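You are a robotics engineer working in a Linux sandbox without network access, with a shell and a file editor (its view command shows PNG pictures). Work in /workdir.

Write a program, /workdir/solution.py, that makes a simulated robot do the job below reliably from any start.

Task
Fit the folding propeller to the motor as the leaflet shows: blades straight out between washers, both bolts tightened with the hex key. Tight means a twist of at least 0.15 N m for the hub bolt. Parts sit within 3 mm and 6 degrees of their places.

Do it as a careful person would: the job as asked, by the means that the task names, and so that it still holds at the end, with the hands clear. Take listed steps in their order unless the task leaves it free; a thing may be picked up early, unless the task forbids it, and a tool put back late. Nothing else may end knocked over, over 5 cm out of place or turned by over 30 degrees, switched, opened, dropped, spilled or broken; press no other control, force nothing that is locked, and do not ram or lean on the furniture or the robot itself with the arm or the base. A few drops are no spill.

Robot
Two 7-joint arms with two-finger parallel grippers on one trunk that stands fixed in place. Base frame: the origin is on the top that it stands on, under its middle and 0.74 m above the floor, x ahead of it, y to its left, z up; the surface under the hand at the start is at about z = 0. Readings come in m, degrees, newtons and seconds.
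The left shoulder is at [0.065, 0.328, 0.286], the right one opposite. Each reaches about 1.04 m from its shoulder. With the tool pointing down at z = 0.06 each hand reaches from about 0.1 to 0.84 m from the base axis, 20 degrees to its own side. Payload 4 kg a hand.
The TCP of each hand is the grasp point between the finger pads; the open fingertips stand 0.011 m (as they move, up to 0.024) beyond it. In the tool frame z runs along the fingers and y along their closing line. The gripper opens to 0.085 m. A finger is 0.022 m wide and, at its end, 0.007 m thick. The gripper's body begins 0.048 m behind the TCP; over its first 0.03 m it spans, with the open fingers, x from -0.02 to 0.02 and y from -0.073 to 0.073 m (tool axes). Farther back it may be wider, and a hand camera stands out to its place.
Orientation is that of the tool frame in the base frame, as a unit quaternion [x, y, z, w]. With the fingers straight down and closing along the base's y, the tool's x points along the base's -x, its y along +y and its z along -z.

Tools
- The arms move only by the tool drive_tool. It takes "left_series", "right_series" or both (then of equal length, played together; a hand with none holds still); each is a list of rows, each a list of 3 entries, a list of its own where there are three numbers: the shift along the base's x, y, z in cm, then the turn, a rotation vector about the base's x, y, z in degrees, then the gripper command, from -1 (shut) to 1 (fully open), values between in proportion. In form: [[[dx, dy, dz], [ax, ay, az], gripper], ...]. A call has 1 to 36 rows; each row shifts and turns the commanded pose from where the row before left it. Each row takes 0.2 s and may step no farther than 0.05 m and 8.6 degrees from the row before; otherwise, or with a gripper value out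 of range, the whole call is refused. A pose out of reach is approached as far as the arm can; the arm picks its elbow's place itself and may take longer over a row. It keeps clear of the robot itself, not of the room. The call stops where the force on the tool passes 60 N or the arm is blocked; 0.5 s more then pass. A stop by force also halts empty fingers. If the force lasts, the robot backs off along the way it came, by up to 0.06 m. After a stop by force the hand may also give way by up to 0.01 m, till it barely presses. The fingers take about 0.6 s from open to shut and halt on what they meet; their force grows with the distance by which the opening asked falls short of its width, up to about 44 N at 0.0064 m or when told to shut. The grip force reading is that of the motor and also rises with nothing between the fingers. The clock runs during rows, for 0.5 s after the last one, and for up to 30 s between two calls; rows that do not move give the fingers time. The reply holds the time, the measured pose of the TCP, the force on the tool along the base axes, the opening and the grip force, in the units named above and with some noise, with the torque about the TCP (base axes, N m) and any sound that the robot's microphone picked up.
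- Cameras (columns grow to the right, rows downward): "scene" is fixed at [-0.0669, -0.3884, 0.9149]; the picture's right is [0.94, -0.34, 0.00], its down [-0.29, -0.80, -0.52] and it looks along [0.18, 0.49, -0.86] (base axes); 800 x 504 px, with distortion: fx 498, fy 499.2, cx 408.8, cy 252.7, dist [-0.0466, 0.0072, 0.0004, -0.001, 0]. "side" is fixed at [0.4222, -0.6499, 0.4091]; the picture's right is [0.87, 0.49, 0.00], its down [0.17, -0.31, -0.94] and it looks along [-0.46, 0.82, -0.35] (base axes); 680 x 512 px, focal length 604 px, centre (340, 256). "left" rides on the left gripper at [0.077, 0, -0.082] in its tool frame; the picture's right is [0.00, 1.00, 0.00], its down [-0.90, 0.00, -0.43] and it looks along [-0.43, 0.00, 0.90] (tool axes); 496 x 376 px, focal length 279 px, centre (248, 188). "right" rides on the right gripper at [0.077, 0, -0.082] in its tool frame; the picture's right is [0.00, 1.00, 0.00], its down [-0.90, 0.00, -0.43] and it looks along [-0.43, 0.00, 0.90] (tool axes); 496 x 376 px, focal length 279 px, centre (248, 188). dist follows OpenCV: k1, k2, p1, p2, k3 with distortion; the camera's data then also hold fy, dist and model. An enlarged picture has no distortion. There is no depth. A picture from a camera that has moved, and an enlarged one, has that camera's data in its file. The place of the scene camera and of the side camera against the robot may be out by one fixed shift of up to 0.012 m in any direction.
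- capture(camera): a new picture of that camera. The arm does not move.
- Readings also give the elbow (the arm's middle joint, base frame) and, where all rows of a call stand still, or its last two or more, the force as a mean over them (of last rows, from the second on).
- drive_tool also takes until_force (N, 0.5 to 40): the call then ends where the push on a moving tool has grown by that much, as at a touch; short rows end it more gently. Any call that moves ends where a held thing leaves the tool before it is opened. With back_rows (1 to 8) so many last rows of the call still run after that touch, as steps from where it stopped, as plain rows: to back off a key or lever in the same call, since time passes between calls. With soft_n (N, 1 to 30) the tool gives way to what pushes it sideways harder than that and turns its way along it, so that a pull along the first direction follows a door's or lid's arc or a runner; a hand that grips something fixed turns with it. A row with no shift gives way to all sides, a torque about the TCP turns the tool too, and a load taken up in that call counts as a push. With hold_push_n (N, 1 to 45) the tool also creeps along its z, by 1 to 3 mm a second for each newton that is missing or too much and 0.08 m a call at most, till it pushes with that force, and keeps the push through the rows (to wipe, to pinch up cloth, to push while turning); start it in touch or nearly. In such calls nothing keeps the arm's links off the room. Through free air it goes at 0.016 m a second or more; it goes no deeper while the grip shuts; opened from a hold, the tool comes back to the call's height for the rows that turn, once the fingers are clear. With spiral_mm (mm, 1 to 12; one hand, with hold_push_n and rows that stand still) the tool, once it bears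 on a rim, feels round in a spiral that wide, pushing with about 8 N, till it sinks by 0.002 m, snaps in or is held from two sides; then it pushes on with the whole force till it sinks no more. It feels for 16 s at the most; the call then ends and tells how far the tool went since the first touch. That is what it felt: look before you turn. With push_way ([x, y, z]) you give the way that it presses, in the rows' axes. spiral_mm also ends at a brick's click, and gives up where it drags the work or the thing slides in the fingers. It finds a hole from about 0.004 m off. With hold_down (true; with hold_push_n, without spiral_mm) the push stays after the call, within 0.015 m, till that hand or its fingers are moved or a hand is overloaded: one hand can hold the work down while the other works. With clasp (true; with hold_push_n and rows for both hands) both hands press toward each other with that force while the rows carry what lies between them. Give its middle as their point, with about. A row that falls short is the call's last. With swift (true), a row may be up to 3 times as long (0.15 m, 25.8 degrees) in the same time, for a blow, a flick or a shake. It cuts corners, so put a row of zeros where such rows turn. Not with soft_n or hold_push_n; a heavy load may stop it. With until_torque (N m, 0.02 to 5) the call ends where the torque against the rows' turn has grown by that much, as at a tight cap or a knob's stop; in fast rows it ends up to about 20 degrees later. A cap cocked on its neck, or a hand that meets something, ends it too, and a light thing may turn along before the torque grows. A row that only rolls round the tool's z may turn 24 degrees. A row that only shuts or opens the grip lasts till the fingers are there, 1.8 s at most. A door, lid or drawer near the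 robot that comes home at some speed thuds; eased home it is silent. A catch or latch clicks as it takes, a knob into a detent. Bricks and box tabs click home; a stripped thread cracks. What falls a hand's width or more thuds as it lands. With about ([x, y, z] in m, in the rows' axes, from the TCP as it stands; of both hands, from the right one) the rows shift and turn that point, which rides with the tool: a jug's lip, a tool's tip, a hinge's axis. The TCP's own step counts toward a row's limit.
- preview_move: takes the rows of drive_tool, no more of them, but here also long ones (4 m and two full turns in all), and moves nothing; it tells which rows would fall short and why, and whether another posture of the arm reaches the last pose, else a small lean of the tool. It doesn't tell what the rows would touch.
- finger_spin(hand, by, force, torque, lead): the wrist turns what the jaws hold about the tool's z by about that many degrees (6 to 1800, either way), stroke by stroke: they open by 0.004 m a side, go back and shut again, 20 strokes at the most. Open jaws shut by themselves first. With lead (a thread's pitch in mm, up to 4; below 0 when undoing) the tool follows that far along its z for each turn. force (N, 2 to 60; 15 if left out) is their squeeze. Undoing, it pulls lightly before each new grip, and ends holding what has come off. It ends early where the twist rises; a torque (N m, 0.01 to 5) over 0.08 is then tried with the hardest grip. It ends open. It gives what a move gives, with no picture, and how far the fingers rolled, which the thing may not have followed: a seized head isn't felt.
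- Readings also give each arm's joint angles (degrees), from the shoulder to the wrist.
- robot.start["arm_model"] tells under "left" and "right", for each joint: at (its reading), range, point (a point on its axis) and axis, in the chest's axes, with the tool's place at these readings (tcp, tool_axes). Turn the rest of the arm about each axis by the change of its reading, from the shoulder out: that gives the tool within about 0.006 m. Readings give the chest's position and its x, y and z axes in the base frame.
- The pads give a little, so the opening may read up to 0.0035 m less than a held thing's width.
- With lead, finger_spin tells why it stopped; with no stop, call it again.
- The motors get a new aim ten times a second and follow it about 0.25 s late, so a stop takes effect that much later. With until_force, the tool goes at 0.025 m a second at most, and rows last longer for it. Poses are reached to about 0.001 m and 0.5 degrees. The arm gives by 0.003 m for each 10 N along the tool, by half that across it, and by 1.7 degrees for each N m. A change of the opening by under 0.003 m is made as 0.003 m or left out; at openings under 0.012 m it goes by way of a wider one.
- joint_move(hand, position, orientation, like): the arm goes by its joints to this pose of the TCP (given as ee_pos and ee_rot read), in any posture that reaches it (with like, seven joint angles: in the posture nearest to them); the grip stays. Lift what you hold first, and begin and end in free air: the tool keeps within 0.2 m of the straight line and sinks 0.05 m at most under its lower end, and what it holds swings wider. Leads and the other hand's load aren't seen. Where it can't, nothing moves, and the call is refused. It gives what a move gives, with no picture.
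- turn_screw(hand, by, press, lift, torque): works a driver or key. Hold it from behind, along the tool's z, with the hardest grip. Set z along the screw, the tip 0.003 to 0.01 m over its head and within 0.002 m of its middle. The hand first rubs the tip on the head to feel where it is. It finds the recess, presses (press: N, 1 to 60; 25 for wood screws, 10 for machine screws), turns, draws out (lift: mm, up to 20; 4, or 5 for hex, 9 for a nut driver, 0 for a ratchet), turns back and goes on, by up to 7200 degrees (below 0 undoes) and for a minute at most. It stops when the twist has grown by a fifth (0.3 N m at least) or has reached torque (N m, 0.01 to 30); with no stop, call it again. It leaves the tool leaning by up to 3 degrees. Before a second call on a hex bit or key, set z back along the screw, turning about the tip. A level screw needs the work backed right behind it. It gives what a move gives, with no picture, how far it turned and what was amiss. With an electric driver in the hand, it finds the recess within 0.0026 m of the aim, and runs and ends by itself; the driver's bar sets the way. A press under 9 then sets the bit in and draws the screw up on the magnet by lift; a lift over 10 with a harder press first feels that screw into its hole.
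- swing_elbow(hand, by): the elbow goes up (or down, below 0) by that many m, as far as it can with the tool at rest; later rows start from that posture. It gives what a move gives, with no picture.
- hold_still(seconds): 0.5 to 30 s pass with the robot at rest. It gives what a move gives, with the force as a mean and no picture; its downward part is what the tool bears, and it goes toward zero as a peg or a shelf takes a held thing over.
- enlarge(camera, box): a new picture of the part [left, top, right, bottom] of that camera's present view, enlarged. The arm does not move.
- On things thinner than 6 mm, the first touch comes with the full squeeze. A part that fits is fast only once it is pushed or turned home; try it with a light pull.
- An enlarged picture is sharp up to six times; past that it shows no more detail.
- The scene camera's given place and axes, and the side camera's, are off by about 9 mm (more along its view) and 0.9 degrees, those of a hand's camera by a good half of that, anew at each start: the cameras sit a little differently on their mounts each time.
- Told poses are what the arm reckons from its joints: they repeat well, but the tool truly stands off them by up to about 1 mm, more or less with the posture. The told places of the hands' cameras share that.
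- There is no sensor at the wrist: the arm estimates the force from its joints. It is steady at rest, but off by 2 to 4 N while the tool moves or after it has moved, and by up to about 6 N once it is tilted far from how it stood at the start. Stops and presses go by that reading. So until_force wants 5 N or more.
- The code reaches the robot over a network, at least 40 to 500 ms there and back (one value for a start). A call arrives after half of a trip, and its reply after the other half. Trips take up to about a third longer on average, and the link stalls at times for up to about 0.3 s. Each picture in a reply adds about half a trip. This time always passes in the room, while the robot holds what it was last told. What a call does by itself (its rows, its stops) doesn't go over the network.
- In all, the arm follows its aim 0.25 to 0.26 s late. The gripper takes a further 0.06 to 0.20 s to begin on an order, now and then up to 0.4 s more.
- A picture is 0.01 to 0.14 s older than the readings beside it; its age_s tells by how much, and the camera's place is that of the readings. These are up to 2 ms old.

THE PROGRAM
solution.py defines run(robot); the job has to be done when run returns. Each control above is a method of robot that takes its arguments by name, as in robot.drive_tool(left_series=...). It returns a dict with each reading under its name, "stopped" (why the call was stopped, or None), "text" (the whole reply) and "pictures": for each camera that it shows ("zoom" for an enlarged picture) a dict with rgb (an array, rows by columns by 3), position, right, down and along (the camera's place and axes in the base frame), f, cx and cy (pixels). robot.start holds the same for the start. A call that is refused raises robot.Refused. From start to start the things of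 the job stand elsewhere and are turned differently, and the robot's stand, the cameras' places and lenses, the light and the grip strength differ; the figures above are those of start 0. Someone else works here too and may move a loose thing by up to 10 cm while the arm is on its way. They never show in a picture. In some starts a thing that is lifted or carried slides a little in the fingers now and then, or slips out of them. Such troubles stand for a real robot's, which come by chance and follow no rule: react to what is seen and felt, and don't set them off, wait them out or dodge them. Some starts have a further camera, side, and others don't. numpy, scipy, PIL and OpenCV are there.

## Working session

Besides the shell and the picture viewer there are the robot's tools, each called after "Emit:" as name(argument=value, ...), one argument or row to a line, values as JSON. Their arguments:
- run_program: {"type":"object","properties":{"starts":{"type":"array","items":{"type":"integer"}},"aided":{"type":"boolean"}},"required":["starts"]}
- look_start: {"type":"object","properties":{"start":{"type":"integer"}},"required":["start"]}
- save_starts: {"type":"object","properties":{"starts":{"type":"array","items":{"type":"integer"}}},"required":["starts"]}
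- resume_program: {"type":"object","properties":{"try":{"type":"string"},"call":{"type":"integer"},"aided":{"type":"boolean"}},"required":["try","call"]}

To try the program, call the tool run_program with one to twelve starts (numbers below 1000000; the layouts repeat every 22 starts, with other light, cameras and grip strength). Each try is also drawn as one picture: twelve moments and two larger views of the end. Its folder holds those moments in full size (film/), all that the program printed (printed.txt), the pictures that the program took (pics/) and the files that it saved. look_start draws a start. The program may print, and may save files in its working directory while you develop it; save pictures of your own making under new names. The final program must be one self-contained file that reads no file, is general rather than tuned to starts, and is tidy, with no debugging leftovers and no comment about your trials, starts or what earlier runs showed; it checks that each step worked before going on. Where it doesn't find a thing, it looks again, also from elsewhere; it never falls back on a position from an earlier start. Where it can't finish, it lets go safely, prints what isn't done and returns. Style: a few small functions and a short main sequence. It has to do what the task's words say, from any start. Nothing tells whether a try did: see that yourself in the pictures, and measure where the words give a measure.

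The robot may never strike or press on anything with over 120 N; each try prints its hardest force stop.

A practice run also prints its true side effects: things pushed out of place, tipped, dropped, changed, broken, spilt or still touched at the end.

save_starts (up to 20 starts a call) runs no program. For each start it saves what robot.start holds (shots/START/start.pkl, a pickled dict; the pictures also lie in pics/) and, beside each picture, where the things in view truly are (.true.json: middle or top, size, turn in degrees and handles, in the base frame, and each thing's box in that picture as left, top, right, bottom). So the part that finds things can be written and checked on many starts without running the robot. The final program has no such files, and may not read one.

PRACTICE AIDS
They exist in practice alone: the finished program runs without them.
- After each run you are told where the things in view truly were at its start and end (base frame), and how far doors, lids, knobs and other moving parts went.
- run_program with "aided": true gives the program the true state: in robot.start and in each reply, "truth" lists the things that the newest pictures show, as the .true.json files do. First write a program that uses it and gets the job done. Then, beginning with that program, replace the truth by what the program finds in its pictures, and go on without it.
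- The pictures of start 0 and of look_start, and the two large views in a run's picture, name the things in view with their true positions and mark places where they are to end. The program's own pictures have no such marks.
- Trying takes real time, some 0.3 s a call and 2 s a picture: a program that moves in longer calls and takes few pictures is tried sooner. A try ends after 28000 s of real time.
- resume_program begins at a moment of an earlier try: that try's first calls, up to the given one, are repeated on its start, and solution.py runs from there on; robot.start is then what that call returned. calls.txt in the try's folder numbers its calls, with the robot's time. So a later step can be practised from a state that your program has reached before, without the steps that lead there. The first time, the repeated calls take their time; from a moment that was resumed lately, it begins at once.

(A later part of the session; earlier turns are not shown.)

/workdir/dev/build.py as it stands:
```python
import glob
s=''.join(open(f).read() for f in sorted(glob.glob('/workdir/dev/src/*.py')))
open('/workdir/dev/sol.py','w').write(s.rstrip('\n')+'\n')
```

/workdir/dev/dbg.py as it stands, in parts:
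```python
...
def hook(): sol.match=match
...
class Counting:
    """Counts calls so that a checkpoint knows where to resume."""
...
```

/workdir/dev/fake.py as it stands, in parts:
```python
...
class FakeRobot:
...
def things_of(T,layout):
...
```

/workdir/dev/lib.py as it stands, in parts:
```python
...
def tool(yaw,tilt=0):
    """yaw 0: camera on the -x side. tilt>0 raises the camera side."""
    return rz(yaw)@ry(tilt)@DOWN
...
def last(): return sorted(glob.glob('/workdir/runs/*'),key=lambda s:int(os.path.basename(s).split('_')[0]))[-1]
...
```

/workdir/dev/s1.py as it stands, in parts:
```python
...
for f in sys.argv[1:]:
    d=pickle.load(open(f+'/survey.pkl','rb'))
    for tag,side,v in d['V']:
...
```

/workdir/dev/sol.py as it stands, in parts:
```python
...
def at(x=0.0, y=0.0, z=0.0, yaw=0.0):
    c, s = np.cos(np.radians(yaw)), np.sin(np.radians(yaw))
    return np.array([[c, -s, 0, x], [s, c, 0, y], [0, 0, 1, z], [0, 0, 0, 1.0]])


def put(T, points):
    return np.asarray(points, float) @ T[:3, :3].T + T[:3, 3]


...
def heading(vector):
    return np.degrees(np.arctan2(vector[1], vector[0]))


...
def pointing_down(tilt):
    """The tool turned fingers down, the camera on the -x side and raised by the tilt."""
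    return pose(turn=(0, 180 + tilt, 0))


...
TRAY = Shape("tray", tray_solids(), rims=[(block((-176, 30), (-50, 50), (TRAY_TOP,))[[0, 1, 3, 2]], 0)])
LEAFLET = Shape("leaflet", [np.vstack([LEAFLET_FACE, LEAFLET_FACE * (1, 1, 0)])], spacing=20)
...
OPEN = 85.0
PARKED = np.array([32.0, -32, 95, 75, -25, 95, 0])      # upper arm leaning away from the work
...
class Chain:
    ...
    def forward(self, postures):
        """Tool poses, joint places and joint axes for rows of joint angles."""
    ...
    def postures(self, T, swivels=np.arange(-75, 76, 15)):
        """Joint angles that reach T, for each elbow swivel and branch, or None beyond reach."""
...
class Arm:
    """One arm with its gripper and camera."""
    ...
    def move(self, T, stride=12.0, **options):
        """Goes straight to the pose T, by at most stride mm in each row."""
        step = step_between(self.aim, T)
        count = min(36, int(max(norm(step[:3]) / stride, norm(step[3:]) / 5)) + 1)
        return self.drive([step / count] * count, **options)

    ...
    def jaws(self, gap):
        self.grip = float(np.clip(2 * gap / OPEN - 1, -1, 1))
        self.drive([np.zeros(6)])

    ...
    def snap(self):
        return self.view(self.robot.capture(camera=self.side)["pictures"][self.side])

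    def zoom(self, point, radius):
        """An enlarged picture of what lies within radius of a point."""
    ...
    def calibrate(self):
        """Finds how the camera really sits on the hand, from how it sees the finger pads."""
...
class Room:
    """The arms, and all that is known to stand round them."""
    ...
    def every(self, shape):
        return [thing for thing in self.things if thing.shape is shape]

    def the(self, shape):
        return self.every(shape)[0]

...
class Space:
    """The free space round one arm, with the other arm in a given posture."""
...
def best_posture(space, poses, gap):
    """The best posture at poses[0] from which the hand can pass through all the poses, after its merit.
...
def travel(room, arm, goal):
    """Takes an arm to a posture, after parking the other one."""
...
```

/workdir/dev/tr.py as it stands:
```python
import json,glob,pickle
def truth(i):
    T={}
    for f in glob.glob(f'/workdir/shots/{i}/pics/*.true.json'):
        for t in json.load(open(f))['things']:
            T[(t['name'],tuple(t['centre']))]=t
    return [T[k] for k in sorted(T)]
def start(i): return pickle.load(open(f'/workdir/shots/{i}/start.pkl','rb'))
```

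View /tmp/a.png

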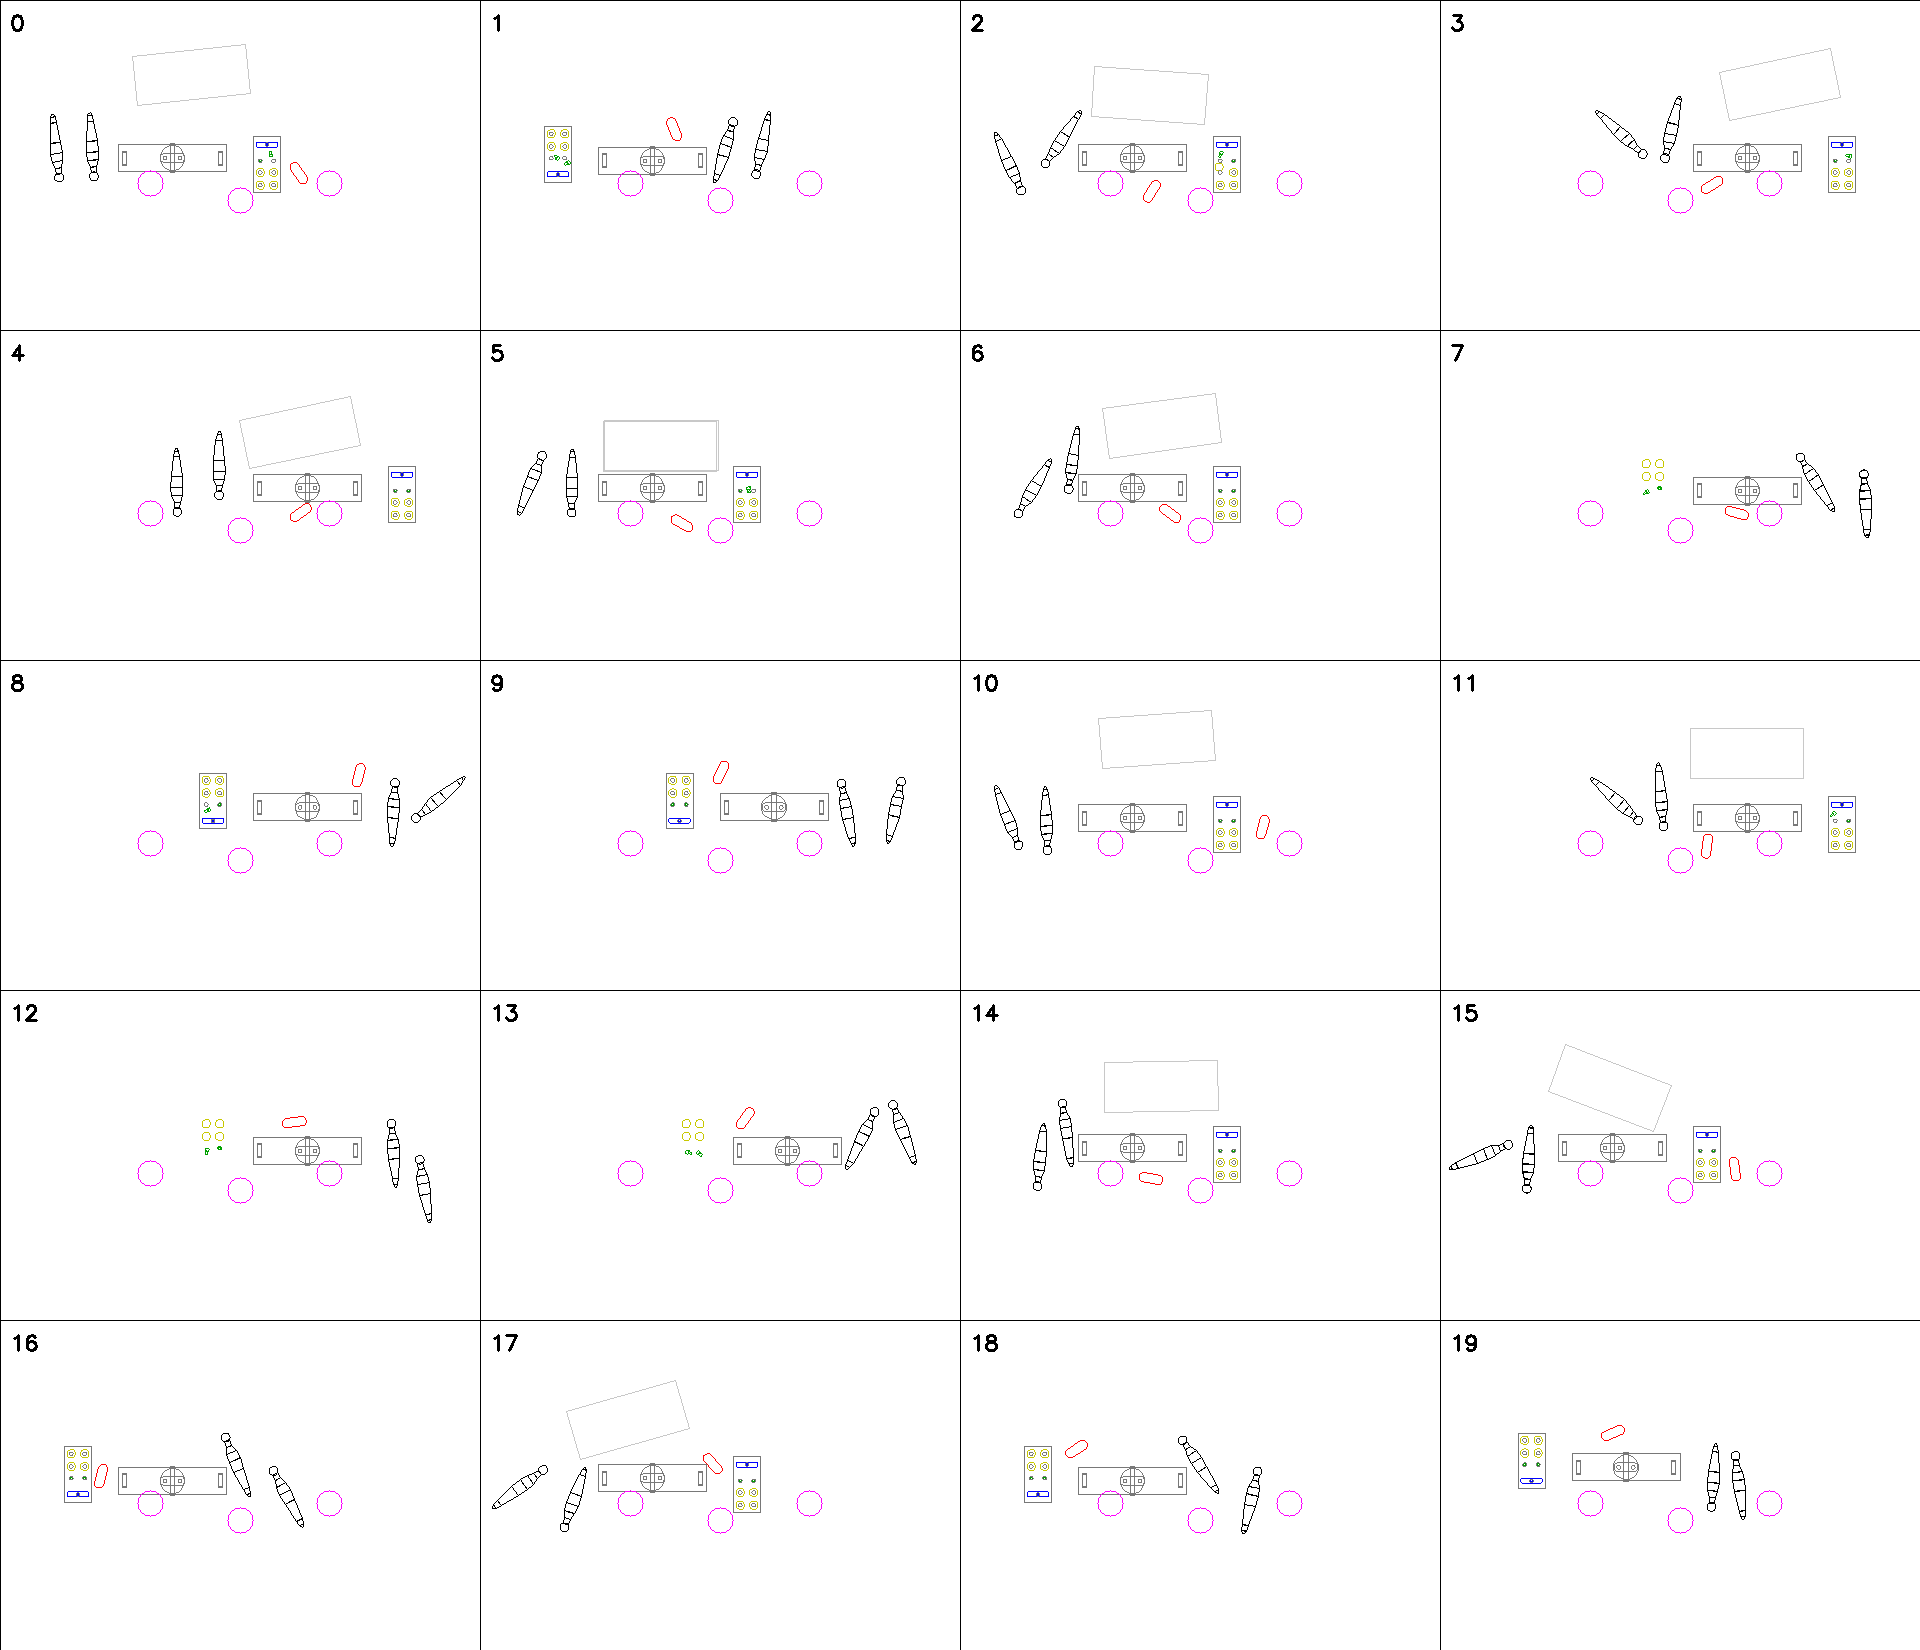

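```bash
cd /workdir/dev; cat > p4.py <<'E'
from fake import *
np.set_printoptions(precision=0,suppress=True,linewidth=150)
room=Room(FakeRobot(0))
for arm in room.arms:
    T=arm.chain.forward(PARKED[None])[0][0]; C=T@arm.mount; print(arm.side,'parked tool',T[:3,3],T[:3,2]*100,'cam',C[:3,3],C[:3,2]*100,C[:3,0]*100, arm.chain.forward(PARKED[None])[1][0,3])
    print(arm.chain.limits.T)
for i in (0,1,3,8,9,19):
    room=Room(FakeRobot(i))
    for arm in room.arms: print(i,arm.side,arm.tool[:3,3],arm.joints,heading(-arm.tool[:3,0]))
room=Room(FakeRobot(0))
for arm,sg in zip(room.arms,(1,-1)):
  space=Space(room,arm,15)
  for p in [(190,130,480),(250,130,480),(190,600,480),(250,600,480),(190,600,540),(300,330,500)]:
    for yaw in (-90,-45,0,45,90,180):
        T=at(*np.array(p)*(1,sg,1),yaw)@pointing_down(25.6)@at(*-arm.mount[:3,3]); f=best_posture(space,[T],OPEN)
        print(arm.side,p,yaw,f and (round(f[0],1),f[1]))
E
python3 p4.py
```

```text
left parked tool [237. 659. 536.] [ 79. -28. -54.] cam [203. 750. 591.] [ 54. -64. -55.] [ 46. -32.  83.] [-118.  455.  646.]
[[-175. -126. -175.    2. -175. -117. -175.]
 [ 175.  126.  175.  145.  175.  117.  175.]]
right parked tool [ 237. -659.  536.] [ 79.  28. -54.] cam [ 203. -751.  590.] [ 54.  64. -55.] [-46. -32. -83.] [-118. -456.  646.]
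[[-175. -126. -175.    2. -175. -117. -175.]
 [ 175.  126.  175.  145.  175.  117.  175.]]
0 left [366. 279. 330.] [117. -34.  70. 103.  31.  89. 129.] 0.11470611204379476
0 right [376.   4. 271.] [ 46.  22.  -0.  85.   0.  72. 134.] -0.0
1 left [ 67. 680. 320.] [-70.   6.  22.  98.  -2.  76. -88.] -0.11459152082900122
1 right [376.  15. 286.] [ 47.  23.  -0.  82.   0.  76. 132.] -0.0
3 left [457. -51. 375.] [ 46.  35.   6.  46.  -3. 100. 138.] 0.11459152082900122
3 right [ 409. -435.  332.] [  46.   22.   89.   95.  -22.   85. -135.] -0.0001145915590260024
8 left [538. -79. 290.] [ 36.  50. -16.  34.  12.  97. 135.] -0.0
8 right [ 437. -560.  340.] [  -5.   20.   39.   80.  -12.   85. -137.] -0.11459152082900122
9 left [369.  74. 365.] [ 27.  13. -16.  82.   3.  86. 137.] 0.11447692961329094
9 right [ 372. -269.  333.] [120. -32.  73. 102.  30.  89. 130.] 0.11459163542044565
19 left [395. 419. 371.] [  13.    4.   30.   91.   -2.   86. -162.] -7.016705790182857e-18
19 right [376.  18. 336.] [ 47.  22.  -0.  74.   0.  84. 132.] -0.11459152082900122
left (190, 130, 480) -90 (np.float64(-2.0), array([ 109.,   13.,   49.,   89.,    3.,  104., -148.]))
left (190, 130, 480) -45 (np.float64(-2.8), array([ 20.,  17., -44.,  84.,   4., 107., 160.]))
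left (190, 130, 480) 0 (np.float64(-0.8), array([-15.,  14., -62.,  91.,  -6.,  99., 132.]))
left (190, 130, 480) 45 (np.float64(-0.1), array([-102.,    9., -126.,  105.,  -16.,   90.,  111.]))
left (190, 130, 480) 90 (np.float64(-0.3), array([-119.,   29., -154.,  117.,   -9.,   74.,   55.]))
left (190, 130, 480) 180 (np.float64(-0.1), array([ -43.,   17., -151.,  112.,   32.,   92., -111.]))
left (250, 130, 480) -90 (np.float64(-1.7), array([  93.,   16.,   42.,   85.,    6.,  104., -140.]))
left (250, 130, 480) -45 (np.float64(-3.5), array([ 23.,  21., -35.,  77.,   7., 110., 168.]))
left (250, 130, 480) 0 (np.float64(-1.6), array([ -1.,  18., -42.,  83.,  -5., 103., 138.]))
left (250, 130, 480) 45 (np.float64(0.0), array([ 15.,   1.,   1.,  99., -22.,  94., 122.]))
left (250, 130, 480) 90 (np.float64(-0.1), array([-136.,   18., -153.,  113.,  -17.,   76.,   76.]))
left (250, 130, 480) 180 (np.float64(-0.1), array([ -61.,   17., -151.,  112.,   34.,   85.,  -95.]))
left (190, 600, 480) -90 (np.float64(-0.8), array([-145.,   31., -141.,  115.,   45.,   90.,  -90.]))
left (190, 600, 480) -45 (np.float64(-0.0), array([-128.,    6., -101.,  101.,   30.,   89., -111.]))
left (190, 600, 480) 0 (np.float64(-0.5), array([  -9.,   14.,   45.,   87.,   10.,   98., -126.]))
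left (190, 600, 480) 45 (np.float64(-3.3), array([ -58.,   21.,   -0.,   74.,    6.,  110., -167.]))
left (190, 600, 480) 90 (np.float64(-3.1), array([-94.,  23., -32.,  74.,   0., 109., 151.]))
left (190, 600, 480) 180 (np.float64(-0.0), array([ 150.,    8., -118.,  103.,  -18.,   82.,   95.]))
left (250, 600, 480) -90 (np.float64(-0.4), array([-141.,   21., -132.,  110.,   41.,   83.,  -87.]))
left (250, 600, 480) -45 (np.float64(-0.0), array([ -27.,    5.,   -0.,   95.,   24.,   89., -111.]))
left (250, 600, 480) 0 (np.float64(-1.5), array([ -15.,   20.,   34.,   78.,    8.,  102., -131.]))
left (250, 600, 480) 45 None
left (250, 600, 480) 90 (np.float64(-3.0), array([-84.,  26., -29.,  70.,  -2., 108., 145.]))
left (250, 600, 480) 180 (np.float64(-0.2), array([ 28.,  13., 131., 106., -35.,  89., 106.]))
left (190, 600, 540) -90 (np.float64(-0.8), array([ 73.,  30., 154., 105.,  -9.,  77.,  -8.]))
left (190, 600, 540) -45 (np.float64(-0.2), array([ 74.,  12., 124.,  93.,  16.,  91., -84.]))
left (190, 600, 540) 0 (np.float64(-3.0), array([   5.,   19.,   70.,   77.,    5.,  107., -113.]))
left (190, 600, 540) 45 None
left (190, 600, 540) 90 None
left (190, 600, 540) 180 (np.float64(-0.0), array([ 145.,    8., -123.,   93.,  -19.,   92.,   91.]))
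left (300, 330, 500) -90 (np.float64(-0.3), array([ 138.,   12.,  121.,  100.,   14.,   93., -106.]))
left (300, 330, 500) -45 (np.float64(-2.3), array([  61.,   11.,   54.,   88.,    7.,  106., -141.]))
left (300, 330, 500) 0 (np.float64(-3.8), array([  32.,   15.,   43.,   82.,   -5.,  112., -168.]))
left (300, 330, 500) 45 (np.float64(-2.4), array([-59.,  15., -53.,  85.,  -5., 106., 139.]))
left (300, 330, 500) 90 (np.float64(-0.0), array([-133.,    6., -103.,   97.,  -16.,   97.,  120.]))
left (300, 330, 500) 180 (np.float64(-2.0), array([-108.,   41., -161.,  117.,   33.,   86.,  -52.]))
right (190, 130, 480) -90 (np.float64(-0.3), array([-119.,   29., -154.,  117.,   -8.,   74.,   55.]))
right (190, 130, 480) -45 (np.float64(-0.1), array([-102.,    9., -126.,  105.,  -16.,   90.,  111.]))
right (190, 130, 480) 0 (np.float64(-0.8), array([-15.,  14., -61.,  91.,  -6.,  99., 132.]))
right (190, 130, 480) 45 (np.float64(-2.8), array([ 20.,  17., -43.,  84.,   4., 107., 160.]))
right (190, 130, 480) 90 (np.float64(-2.0), array([ 108.,   13.,   48.,   89.,    3.,  105., -148.]))
right (190, 130, 480) 180 (np.float64(-0.1), array([ -43.,   16., -150.,  111.,   32.,   92., -111.]))
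right (250, 130, 480) -90 (np.float64(-0.1), array([-136.,   18., -153.,  113.,  -17.,   76.,   76.]))
right (250, 130, 480) -45 (np.float64(-0.0), array([ 15.,   1.,   1.,  99., -22.,  94., 122.]))
right (250, 130, 480) 0 (np.float64(-1.6), array([ -1.,  18., -42.,  83.,  -5., 103., 138.]))
right (250, 130, 480) 45 (np.float64(-3.5), array([ 23.,  22., -34.,  77.,   7., 110., 168.]))
right (250, 130, 480) 90 (np.float64(-1.8), array([  93.,   16.,   41.,   84.,    6.,  104., -140.]))
right (250, 130, 480) 180 (np.float64(-0.1), array([ -61.,   17., -151.,  112.,   34.,   85.,  -95.]))
right (190, 600, 480) -90 (np.float64(-3.1), array([-94.,  23., -32.,  74.,   0., 109., 152.]))
right (190, 600, 480) -45 (np.float64(-3.3), array([ -58.,   21.,   -0.,   74.,    6.,  110., -167.]))
right (190, 600, 480) 0 (np.float64(-0.5), array([  -9.,   14.,   44.,   87.,   10.,   98., -126.]))
right (190, 600, 480) 45 (np.float64(-0.0), array([-128.,    6., -101.,  101.,   30.,   89., -111.]))
right (190, 600, 480) 90 (np.float64(-0.8), array([-145.,   31., -141.,  115.,   45.,   91.,  -90.]))
right (190, 600, 480) 180 (np.float64(-0.0), array([ 149.,    8., -119.,  103.,  -18.,   82.,   95.]))
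right (250, 600, 480) -90 (np.float64(-3.0), array([-84.,  26., -29.,  70.,  -2., 108., 145.]))
right (250, 600, 480) -45 None
right (250, 600, 480) 0 (np.float64(-1.5), array([ -15.,   20.,   34.,   78.,    8.,  103., -131.]))
right (250, 600, 480) 45 (np.float64(-0.0), array([ -27.,    5.,   -0.,   95.,   24.,   89., -111.]))
right (250, 600, 480) 90 (np.float64(-0.4), array([-140.,   21., -132.,  110.,   41.,   83.,  -88.]))
right (250, 600, 480) 180 (np.float64(-0.2), array([ 29.,  13., 132., 106., -34.,  89., 106.]))
right (190, 600, 540) -90 None
right (190, 600, 540) -45 None
right (190, 600, 540) 0 (np.float64(-3.0), array([   5.,   19.,   70.,   77.,    5.,  107., -113.]))
right (190, 600, 540) 45 (np.float64(-0.2), array([ 74.,  12., 123.,  93.,  16.,  91., -85.]))
right (190, 600, 540) 90 (np.float64(-0.8), array([ 74.,  30., 155., 105.,  -9.,  77.,  -9.]))
right (190, 600, 540) 180 (np.float64(-0.0), array([ 144.,    8., -124.,   93.,  -19.,   92.,   91.]))
right (300, 330, 500) -90 (np.float64(-0.0), array([-134.,    6., -103.,   97.,  -16.,   97.,  120.]))
right (300, 330, 500) -45 (np.float64(-2.4), array([-59.,  15., -53.,  85.,  -5., 106., 139.]))
right (300, 330, 500) 0 (np.float64(-3.8), array([  32.,   15.,   43.,   82.,   -5.,  112., -168.]))
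right (300, 330, 500) 45 (np.float64(-2.3), array([  61.,   11.,   53.,   88.,    7.,  106., -141.]))
right (300, 330, 500) 90 (np.float64(-0.3), array([ 137.,   12.,  120.,  100.,   14.,   93., -106.]))
right (300, 330, 500) 180 (np.float64(-2.1), array([-108.,   41., -161.,  117.,   33.,   87.,  -53.]))
```

View /workdir/start0/pics/000_left.png

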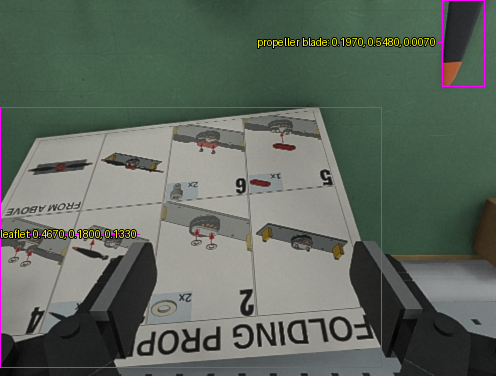

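```bash
cd /workdir/dev; cat > src/g_finding.py <<'E'
# ---------------------------------------------------------------- finding

LOOKOUTS = [[(190, 600, 480), (190, 130, 480)], [(300, 260, 480), (60, 560, 500), (70, 110, 520)]]    # for the left arm


def lookout(room, arm, place):
    """The best posture that has the arm's camera look down from a place, after its merit, or None."""
    space, options = Space(room, arm, 15), []
    for yaw, lean in product(range(0, 360, 45), (0, -12)):
        found = best_posture(space, [at(*place, yaw) @ pointing_down(25.6 + lean) @ at(*-arm.mount[:3, 3])], OPEN)
        if found:
            effort = abs(found[1] - arm.joints)[:6].max() / 60
            options.append((found[0] + lean / 4 - 6 * np.sqrt(np.sin(np.radians(yaw / 2))) - effort, found[1]))
    return max(options, key=lambda option: option[0], default=None)


def look_from(room, arms, place):
    """Takes the camera of one of the arms to a place. Gives that arm, or None if none gets there."""
    options = [(found[0] + 3 * arm.busy, found[1], arm) for arm in arms if (found := lookout(room, arm, place))]
    if not options:
        return None
    _, posture, arm = max(options, key=lambda option: option[0])
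    travel(room, arm, posture)
    return arm
E
python3 build.py; cat > p3.py <<'E'
from fake import *
import sol,time
np.set_printoptions(precision=0,suppress=True,linewidth=150)
def swing(self,q):
    self.joints=q; self.tool=self.aim=self.chain.forward(q[None])[0][0]; print('    swing',self.side,q,self.tool[:3,3])
Arm.swing=swing; Arm.snap=lambda s:1
for i in (0,9):
    room=Room(FakeRobot(i)); room.arms[0].robot.Refused=KeyError
    for arm in room.arms:
        T=at(z=400-arm.tool[2,3])@arm.tool; Q=arm.chain.postures(T); arm.joints=Q[np.argmin(abs(Q-arm.joints).max(1))]; arm.tool=T
    for rnd in LOOKOUTS[:2 if i==0 else 1]:
      for arm,sg in zip(room.arms,(1,-1)):
        for p in rnd:
            t=time.time(); print(arm.side,p,bool(look_from(room,[arm],np.array(p)*(1,sg,1))),'%.1fs'%(time.time()-t))
E
python3 p3.py
```

```text
    swing right [ 43.   7.  24.  67.  -6.  95. 100.] [ 436. -150.  488.]
    swing right [ 39.  -6.  48.  70. -13.  95.  67.] [ 429. -331.  555.]
    swing right [ 36. -19.  71.  72. -19.  95.  33.] [ 356. -510.  575.]
    swing right [ 32. -32.  95.  75. -25.  95.   0.] [ 237. -659.  536.]
    swing left [ 83. -17.  63.  90.  22.  98.  70.] [354. 372. 424.]
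    swing left [53. -7. 57. 89. 18. 98.  5.] [328. 450. 428.]
    swing left [ 22.   4.  51.  88.  14.  98. -61.] [289. 526. 410.]
    swing left [  -9.   14.   45.   87.   10.   98. -126.] [224. 600. 374.]
left (190, 600, 480) True 0.1s
    swing left [-10.  14.  18.  88.   6.  99. -62.] [317. 495. 344.]
    swing left [-12.  14.  -9.  89.   2.  99.   3.] [349. 360. 335.]
    swing left [-15.  14. -62.  91.  -6.  99. 132.] [224. 130. 374.]
left (190, 130, 480) True 0.1s
    swing left [ -4.   3. -23.  87. -11.  98.  99.] [310. 182. 408.]
    swing left [  8.  -9.  17.  83. -16.  97.  66.] [352. 295. 494.]
    swing left [ 20. -20.  56.  79. -20.  96.  33.] [323. 465. 564.]
    swing left [ 32. -32.  95.  75. -25.  95.   0.] [237. 659. 536.]
    swing right [ 12.  -9.  70.  81.  -7.  97. -63.] [ 251. -594.  473.]
    swing right [  -9.   14.   44.   87.   10.   98. -126.] [ 224. -600.  374.]
right (190, 600, 480) True 0.1s
    swing right [-10.  14.  18.  88.   6.  99. -62.] [ 317. -496.  345.]
    swing right [-12.  14.  -8.  89.   2.  99.   3.] [ 350. -360.  336.]
    swing right [-15.  14. -61.  91.  -6.  99. 132.] [ 224. -130.  374.]
right (190, 130, 480) True 0.1s
    swing right [ -3.   3. -22.  87. -11.  98.  99.] [ 310. -183.  408.]
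    swing right [  8.  -9.  17.  83. -16.  97.  66.] [ 353. -296.  494.]
    swing right [ 20. -20.  56.  79. -20.  96.  33.] [ 323. -466.  564.]
    swing right [ 32. -32.  95.  75. -25.  95.   0.] [ 237. -659.  536.]
    swing left [ 19. -19.  61.  77. -18.  98.  39.] [305. 507. 558.]
    swing left [  6.  -7.  27.  79. -11. 101.  79.] [351. 385. 499.]
    swing left [-20.  18. -41.  83.   3. 107. 158.] [334. 260. 374.]
left (300, 260, 480) True 0.1s
    swing left [ -1.  17.   0.  87.   5. 104.  92.] [341. 366. 340.]
    swing left [ 17.  15.  42.  92.   8. 101.  25.] [297. 468. 350.]
    swing left [ 35.  14.  84.  97.  11.  97. -41.] [209. 537. 378.]
    swing left [  53.   12.  125.  101.   14.   94. -107.] [ 94. 560. 394.]
left (60, 560, 500) True 0.1s
    swing left [ 30.  12.  60.  97.   7.  93. -49.] [284. 485. 340.]
    swing left [ 6. 12. -5. 94.  0. 93.  8.] [347. 279. 317.]
    swing left [-15.  15. -56.  94.  -4.  95.  57.] [251. 149. 345.]
    swing left [ -37.   17. -108.   95.   -8.   98.  106.] [104. 110. 414.]
left (70, 110, 520) True 0.3s
    swing left [-19.   5. -57.  90. -12.  97.  80.] [234. 113. 398.]
    swing left [ -2.  -7.  -7.  85. -17.  96.  53.] [333. 217. 473.]
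    swing left [ 15. -20.  44.  80. -21.  96.  27.] [331. 417. 569.]
    swing left [ 32. -32.  95.  75. -25.  95.   0.] [237. 659. 536.]
    swing right [ 19. -19.  61.  77. -18.  98.  39.] [ 306. -507.  558.]
    swing right [  6.  -7.  27.  79. -11. 101.  79.] [ 351. -386.  499.]
    swing right [-20.  18. -41.  82.   3. 107. 158.] [ 334. -260.  374.]
right (300, 260, 480) True 0.1s
    swing right [ -1.  17.   1.  87.   5. 104.  92.] [ 341. -366.  340.]
    swing right [ 17.  15.  42.  92.   8. 101.  25.] [ 297. -468.  350.]
    swing right [ 35.  14.  84.  96.  11.  97. -41.] [ 209. -538.  378.]
    swing right [  53.   12.  125.  101.   14.   94. -107.] [  94. -560.  394.]
right (60, 560, 500) True 0.1s
    swing right [ 33.  12.  73.  99.   8.  96. -60.] [ 237. -504.  353.]
    swing right [ 13.  13.  22.  96.   2.  99. -13.] [ 308. -372.  325.]
    swing right [ -7.  13. -30.  94.  -4. 101.  35.] [ 280. -222.  345.]
    swing right [-28.  13. -81.  91. -10. 104.  82.] [ 164. -123.  410.]
    swing right [ -36.   17. -108.   95.   -8.   98.  106.] [ 104. -110.  414.]
right (70, 110, 520) True 0.1s
    swing right [ 75. -30.  83.  83.   1.  97.  68.] [ 364. -446.  441.]
    swing right [ 32. -32.  95.  75. -25.  95.   0.] [ 237. -659.  537.]
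    swing left [27. 13. 11. 79.  2. 94. 74.] [428. 229. 384.]
    swing left [15. 13. 22. 81.  5. 95.  7.] [416. 388. 374.]
    swing left [  3.  14.  33.  84.   8.  97. -60.] [341. 519. 371.]
    swing left [  -9.   14.   45.   87.   10.   98. -126.] [224. 600. 374.]
left (190, 600, 480) True 0.1s
    swing left [-10.  14.  18.  88.   6.  99. -62.] [317. 495. 345.]
    swing left [-12.  14.  -8.  89.   2.  99.   3.] [350. 360. 336.]
    swing left [-15.  14. -61.  91.  -6.  99. 132.] [224. 130. 374.]
left (190, 130, 480) True 0.1s
    swing left [ -3.   3. -22.  87. -11.  98.  99.] [310. 182. 408.]
    swing left [  8.  -9.  17.  83. -16.  97.  66.] [352. 296. 494.]
    swing left [ 20. -20.  56.  79. -20.  96.  33.] [323. 466. 564.]
    swing left [ 32. -32.  95.  75. -25.  95.   0.] [237. 659. 536.]
    swing right [ 12.  -9.  70.  81.  -7.  97. -63.] [ 251. -594.  473.]
    swing right [  -9.   14.   44.   87.   10.   98. -126.] [ 224. -600.  374.]
right (190, 600, 480) True 0.1s
    swing right [-10.  14.  18.  88.   6.  99. -62.] [ 317. -496.  344.]
    swing right [-12.  14.  -8.  89.   2.  99.   3.] [ 349. -360.  336.]
    swing right [-15.  14. -61.  91.  -6.  99. 132.] [ 224. -130.  374.]
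right (190, 130, 480) True 0.1s
```

```bash
cd /workdir; cat > solution.py <<'E'
import sys,os; os.environ['OMP_NUM_THREADS']='1'; sys.path.insert(0,'/workdir/dev')
from fake import *
import dbg; dbg.hook()
import sol,pickle,time
def run(robot):
    robot=dbg.Counting(robot); room=Room(robot); T=list(robot.start['truth']); V=[]; Q=[]
    for arm in room.arms: arm.move(at(z=max(0,400-arm.tool[2,3]))@arm.tool,stride=30)
    for arm in room.arms:
        arm.calibrate(); arm.jaws(OPEN)
    for arm,sg in zip(room.arms,(1,-1)):
        for p in LOOKOUTS[0]:
            if not look_from(room,[arm],np.array(p)*(1,sg,1)): print('no look',p); continue
            V.append(('wide',arm.side,arm.snap())); T+=robot.last['truth']; Q.append([a.joints for a in room.arms])
    room.things=things_of(T,0)[:-1]; room.unknown=130
    if not room.every(LEAFLET): print('no leaflet in truth')
    tray=room.the(TRAY).pose
    arm=look_from(room,room.arms,put(tray,(-85,0,300)))
    if arm:
        V.append(('tray',arm.side,arm.zoom(put(tray,(-85,0,10)),110))); T+=robot.last['truth']; Q.append([a.joints for a in room.arms])
    pickle.dump(dict(V=V,T=T,Q=Q,start=robot.start,mounts=[(a.told_mount,a.mount) for a in room.arms]),open('survey.pkl','wb'))
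    print(robot.n,[v[0] for v in V])
E
```

```text
(no output)
```

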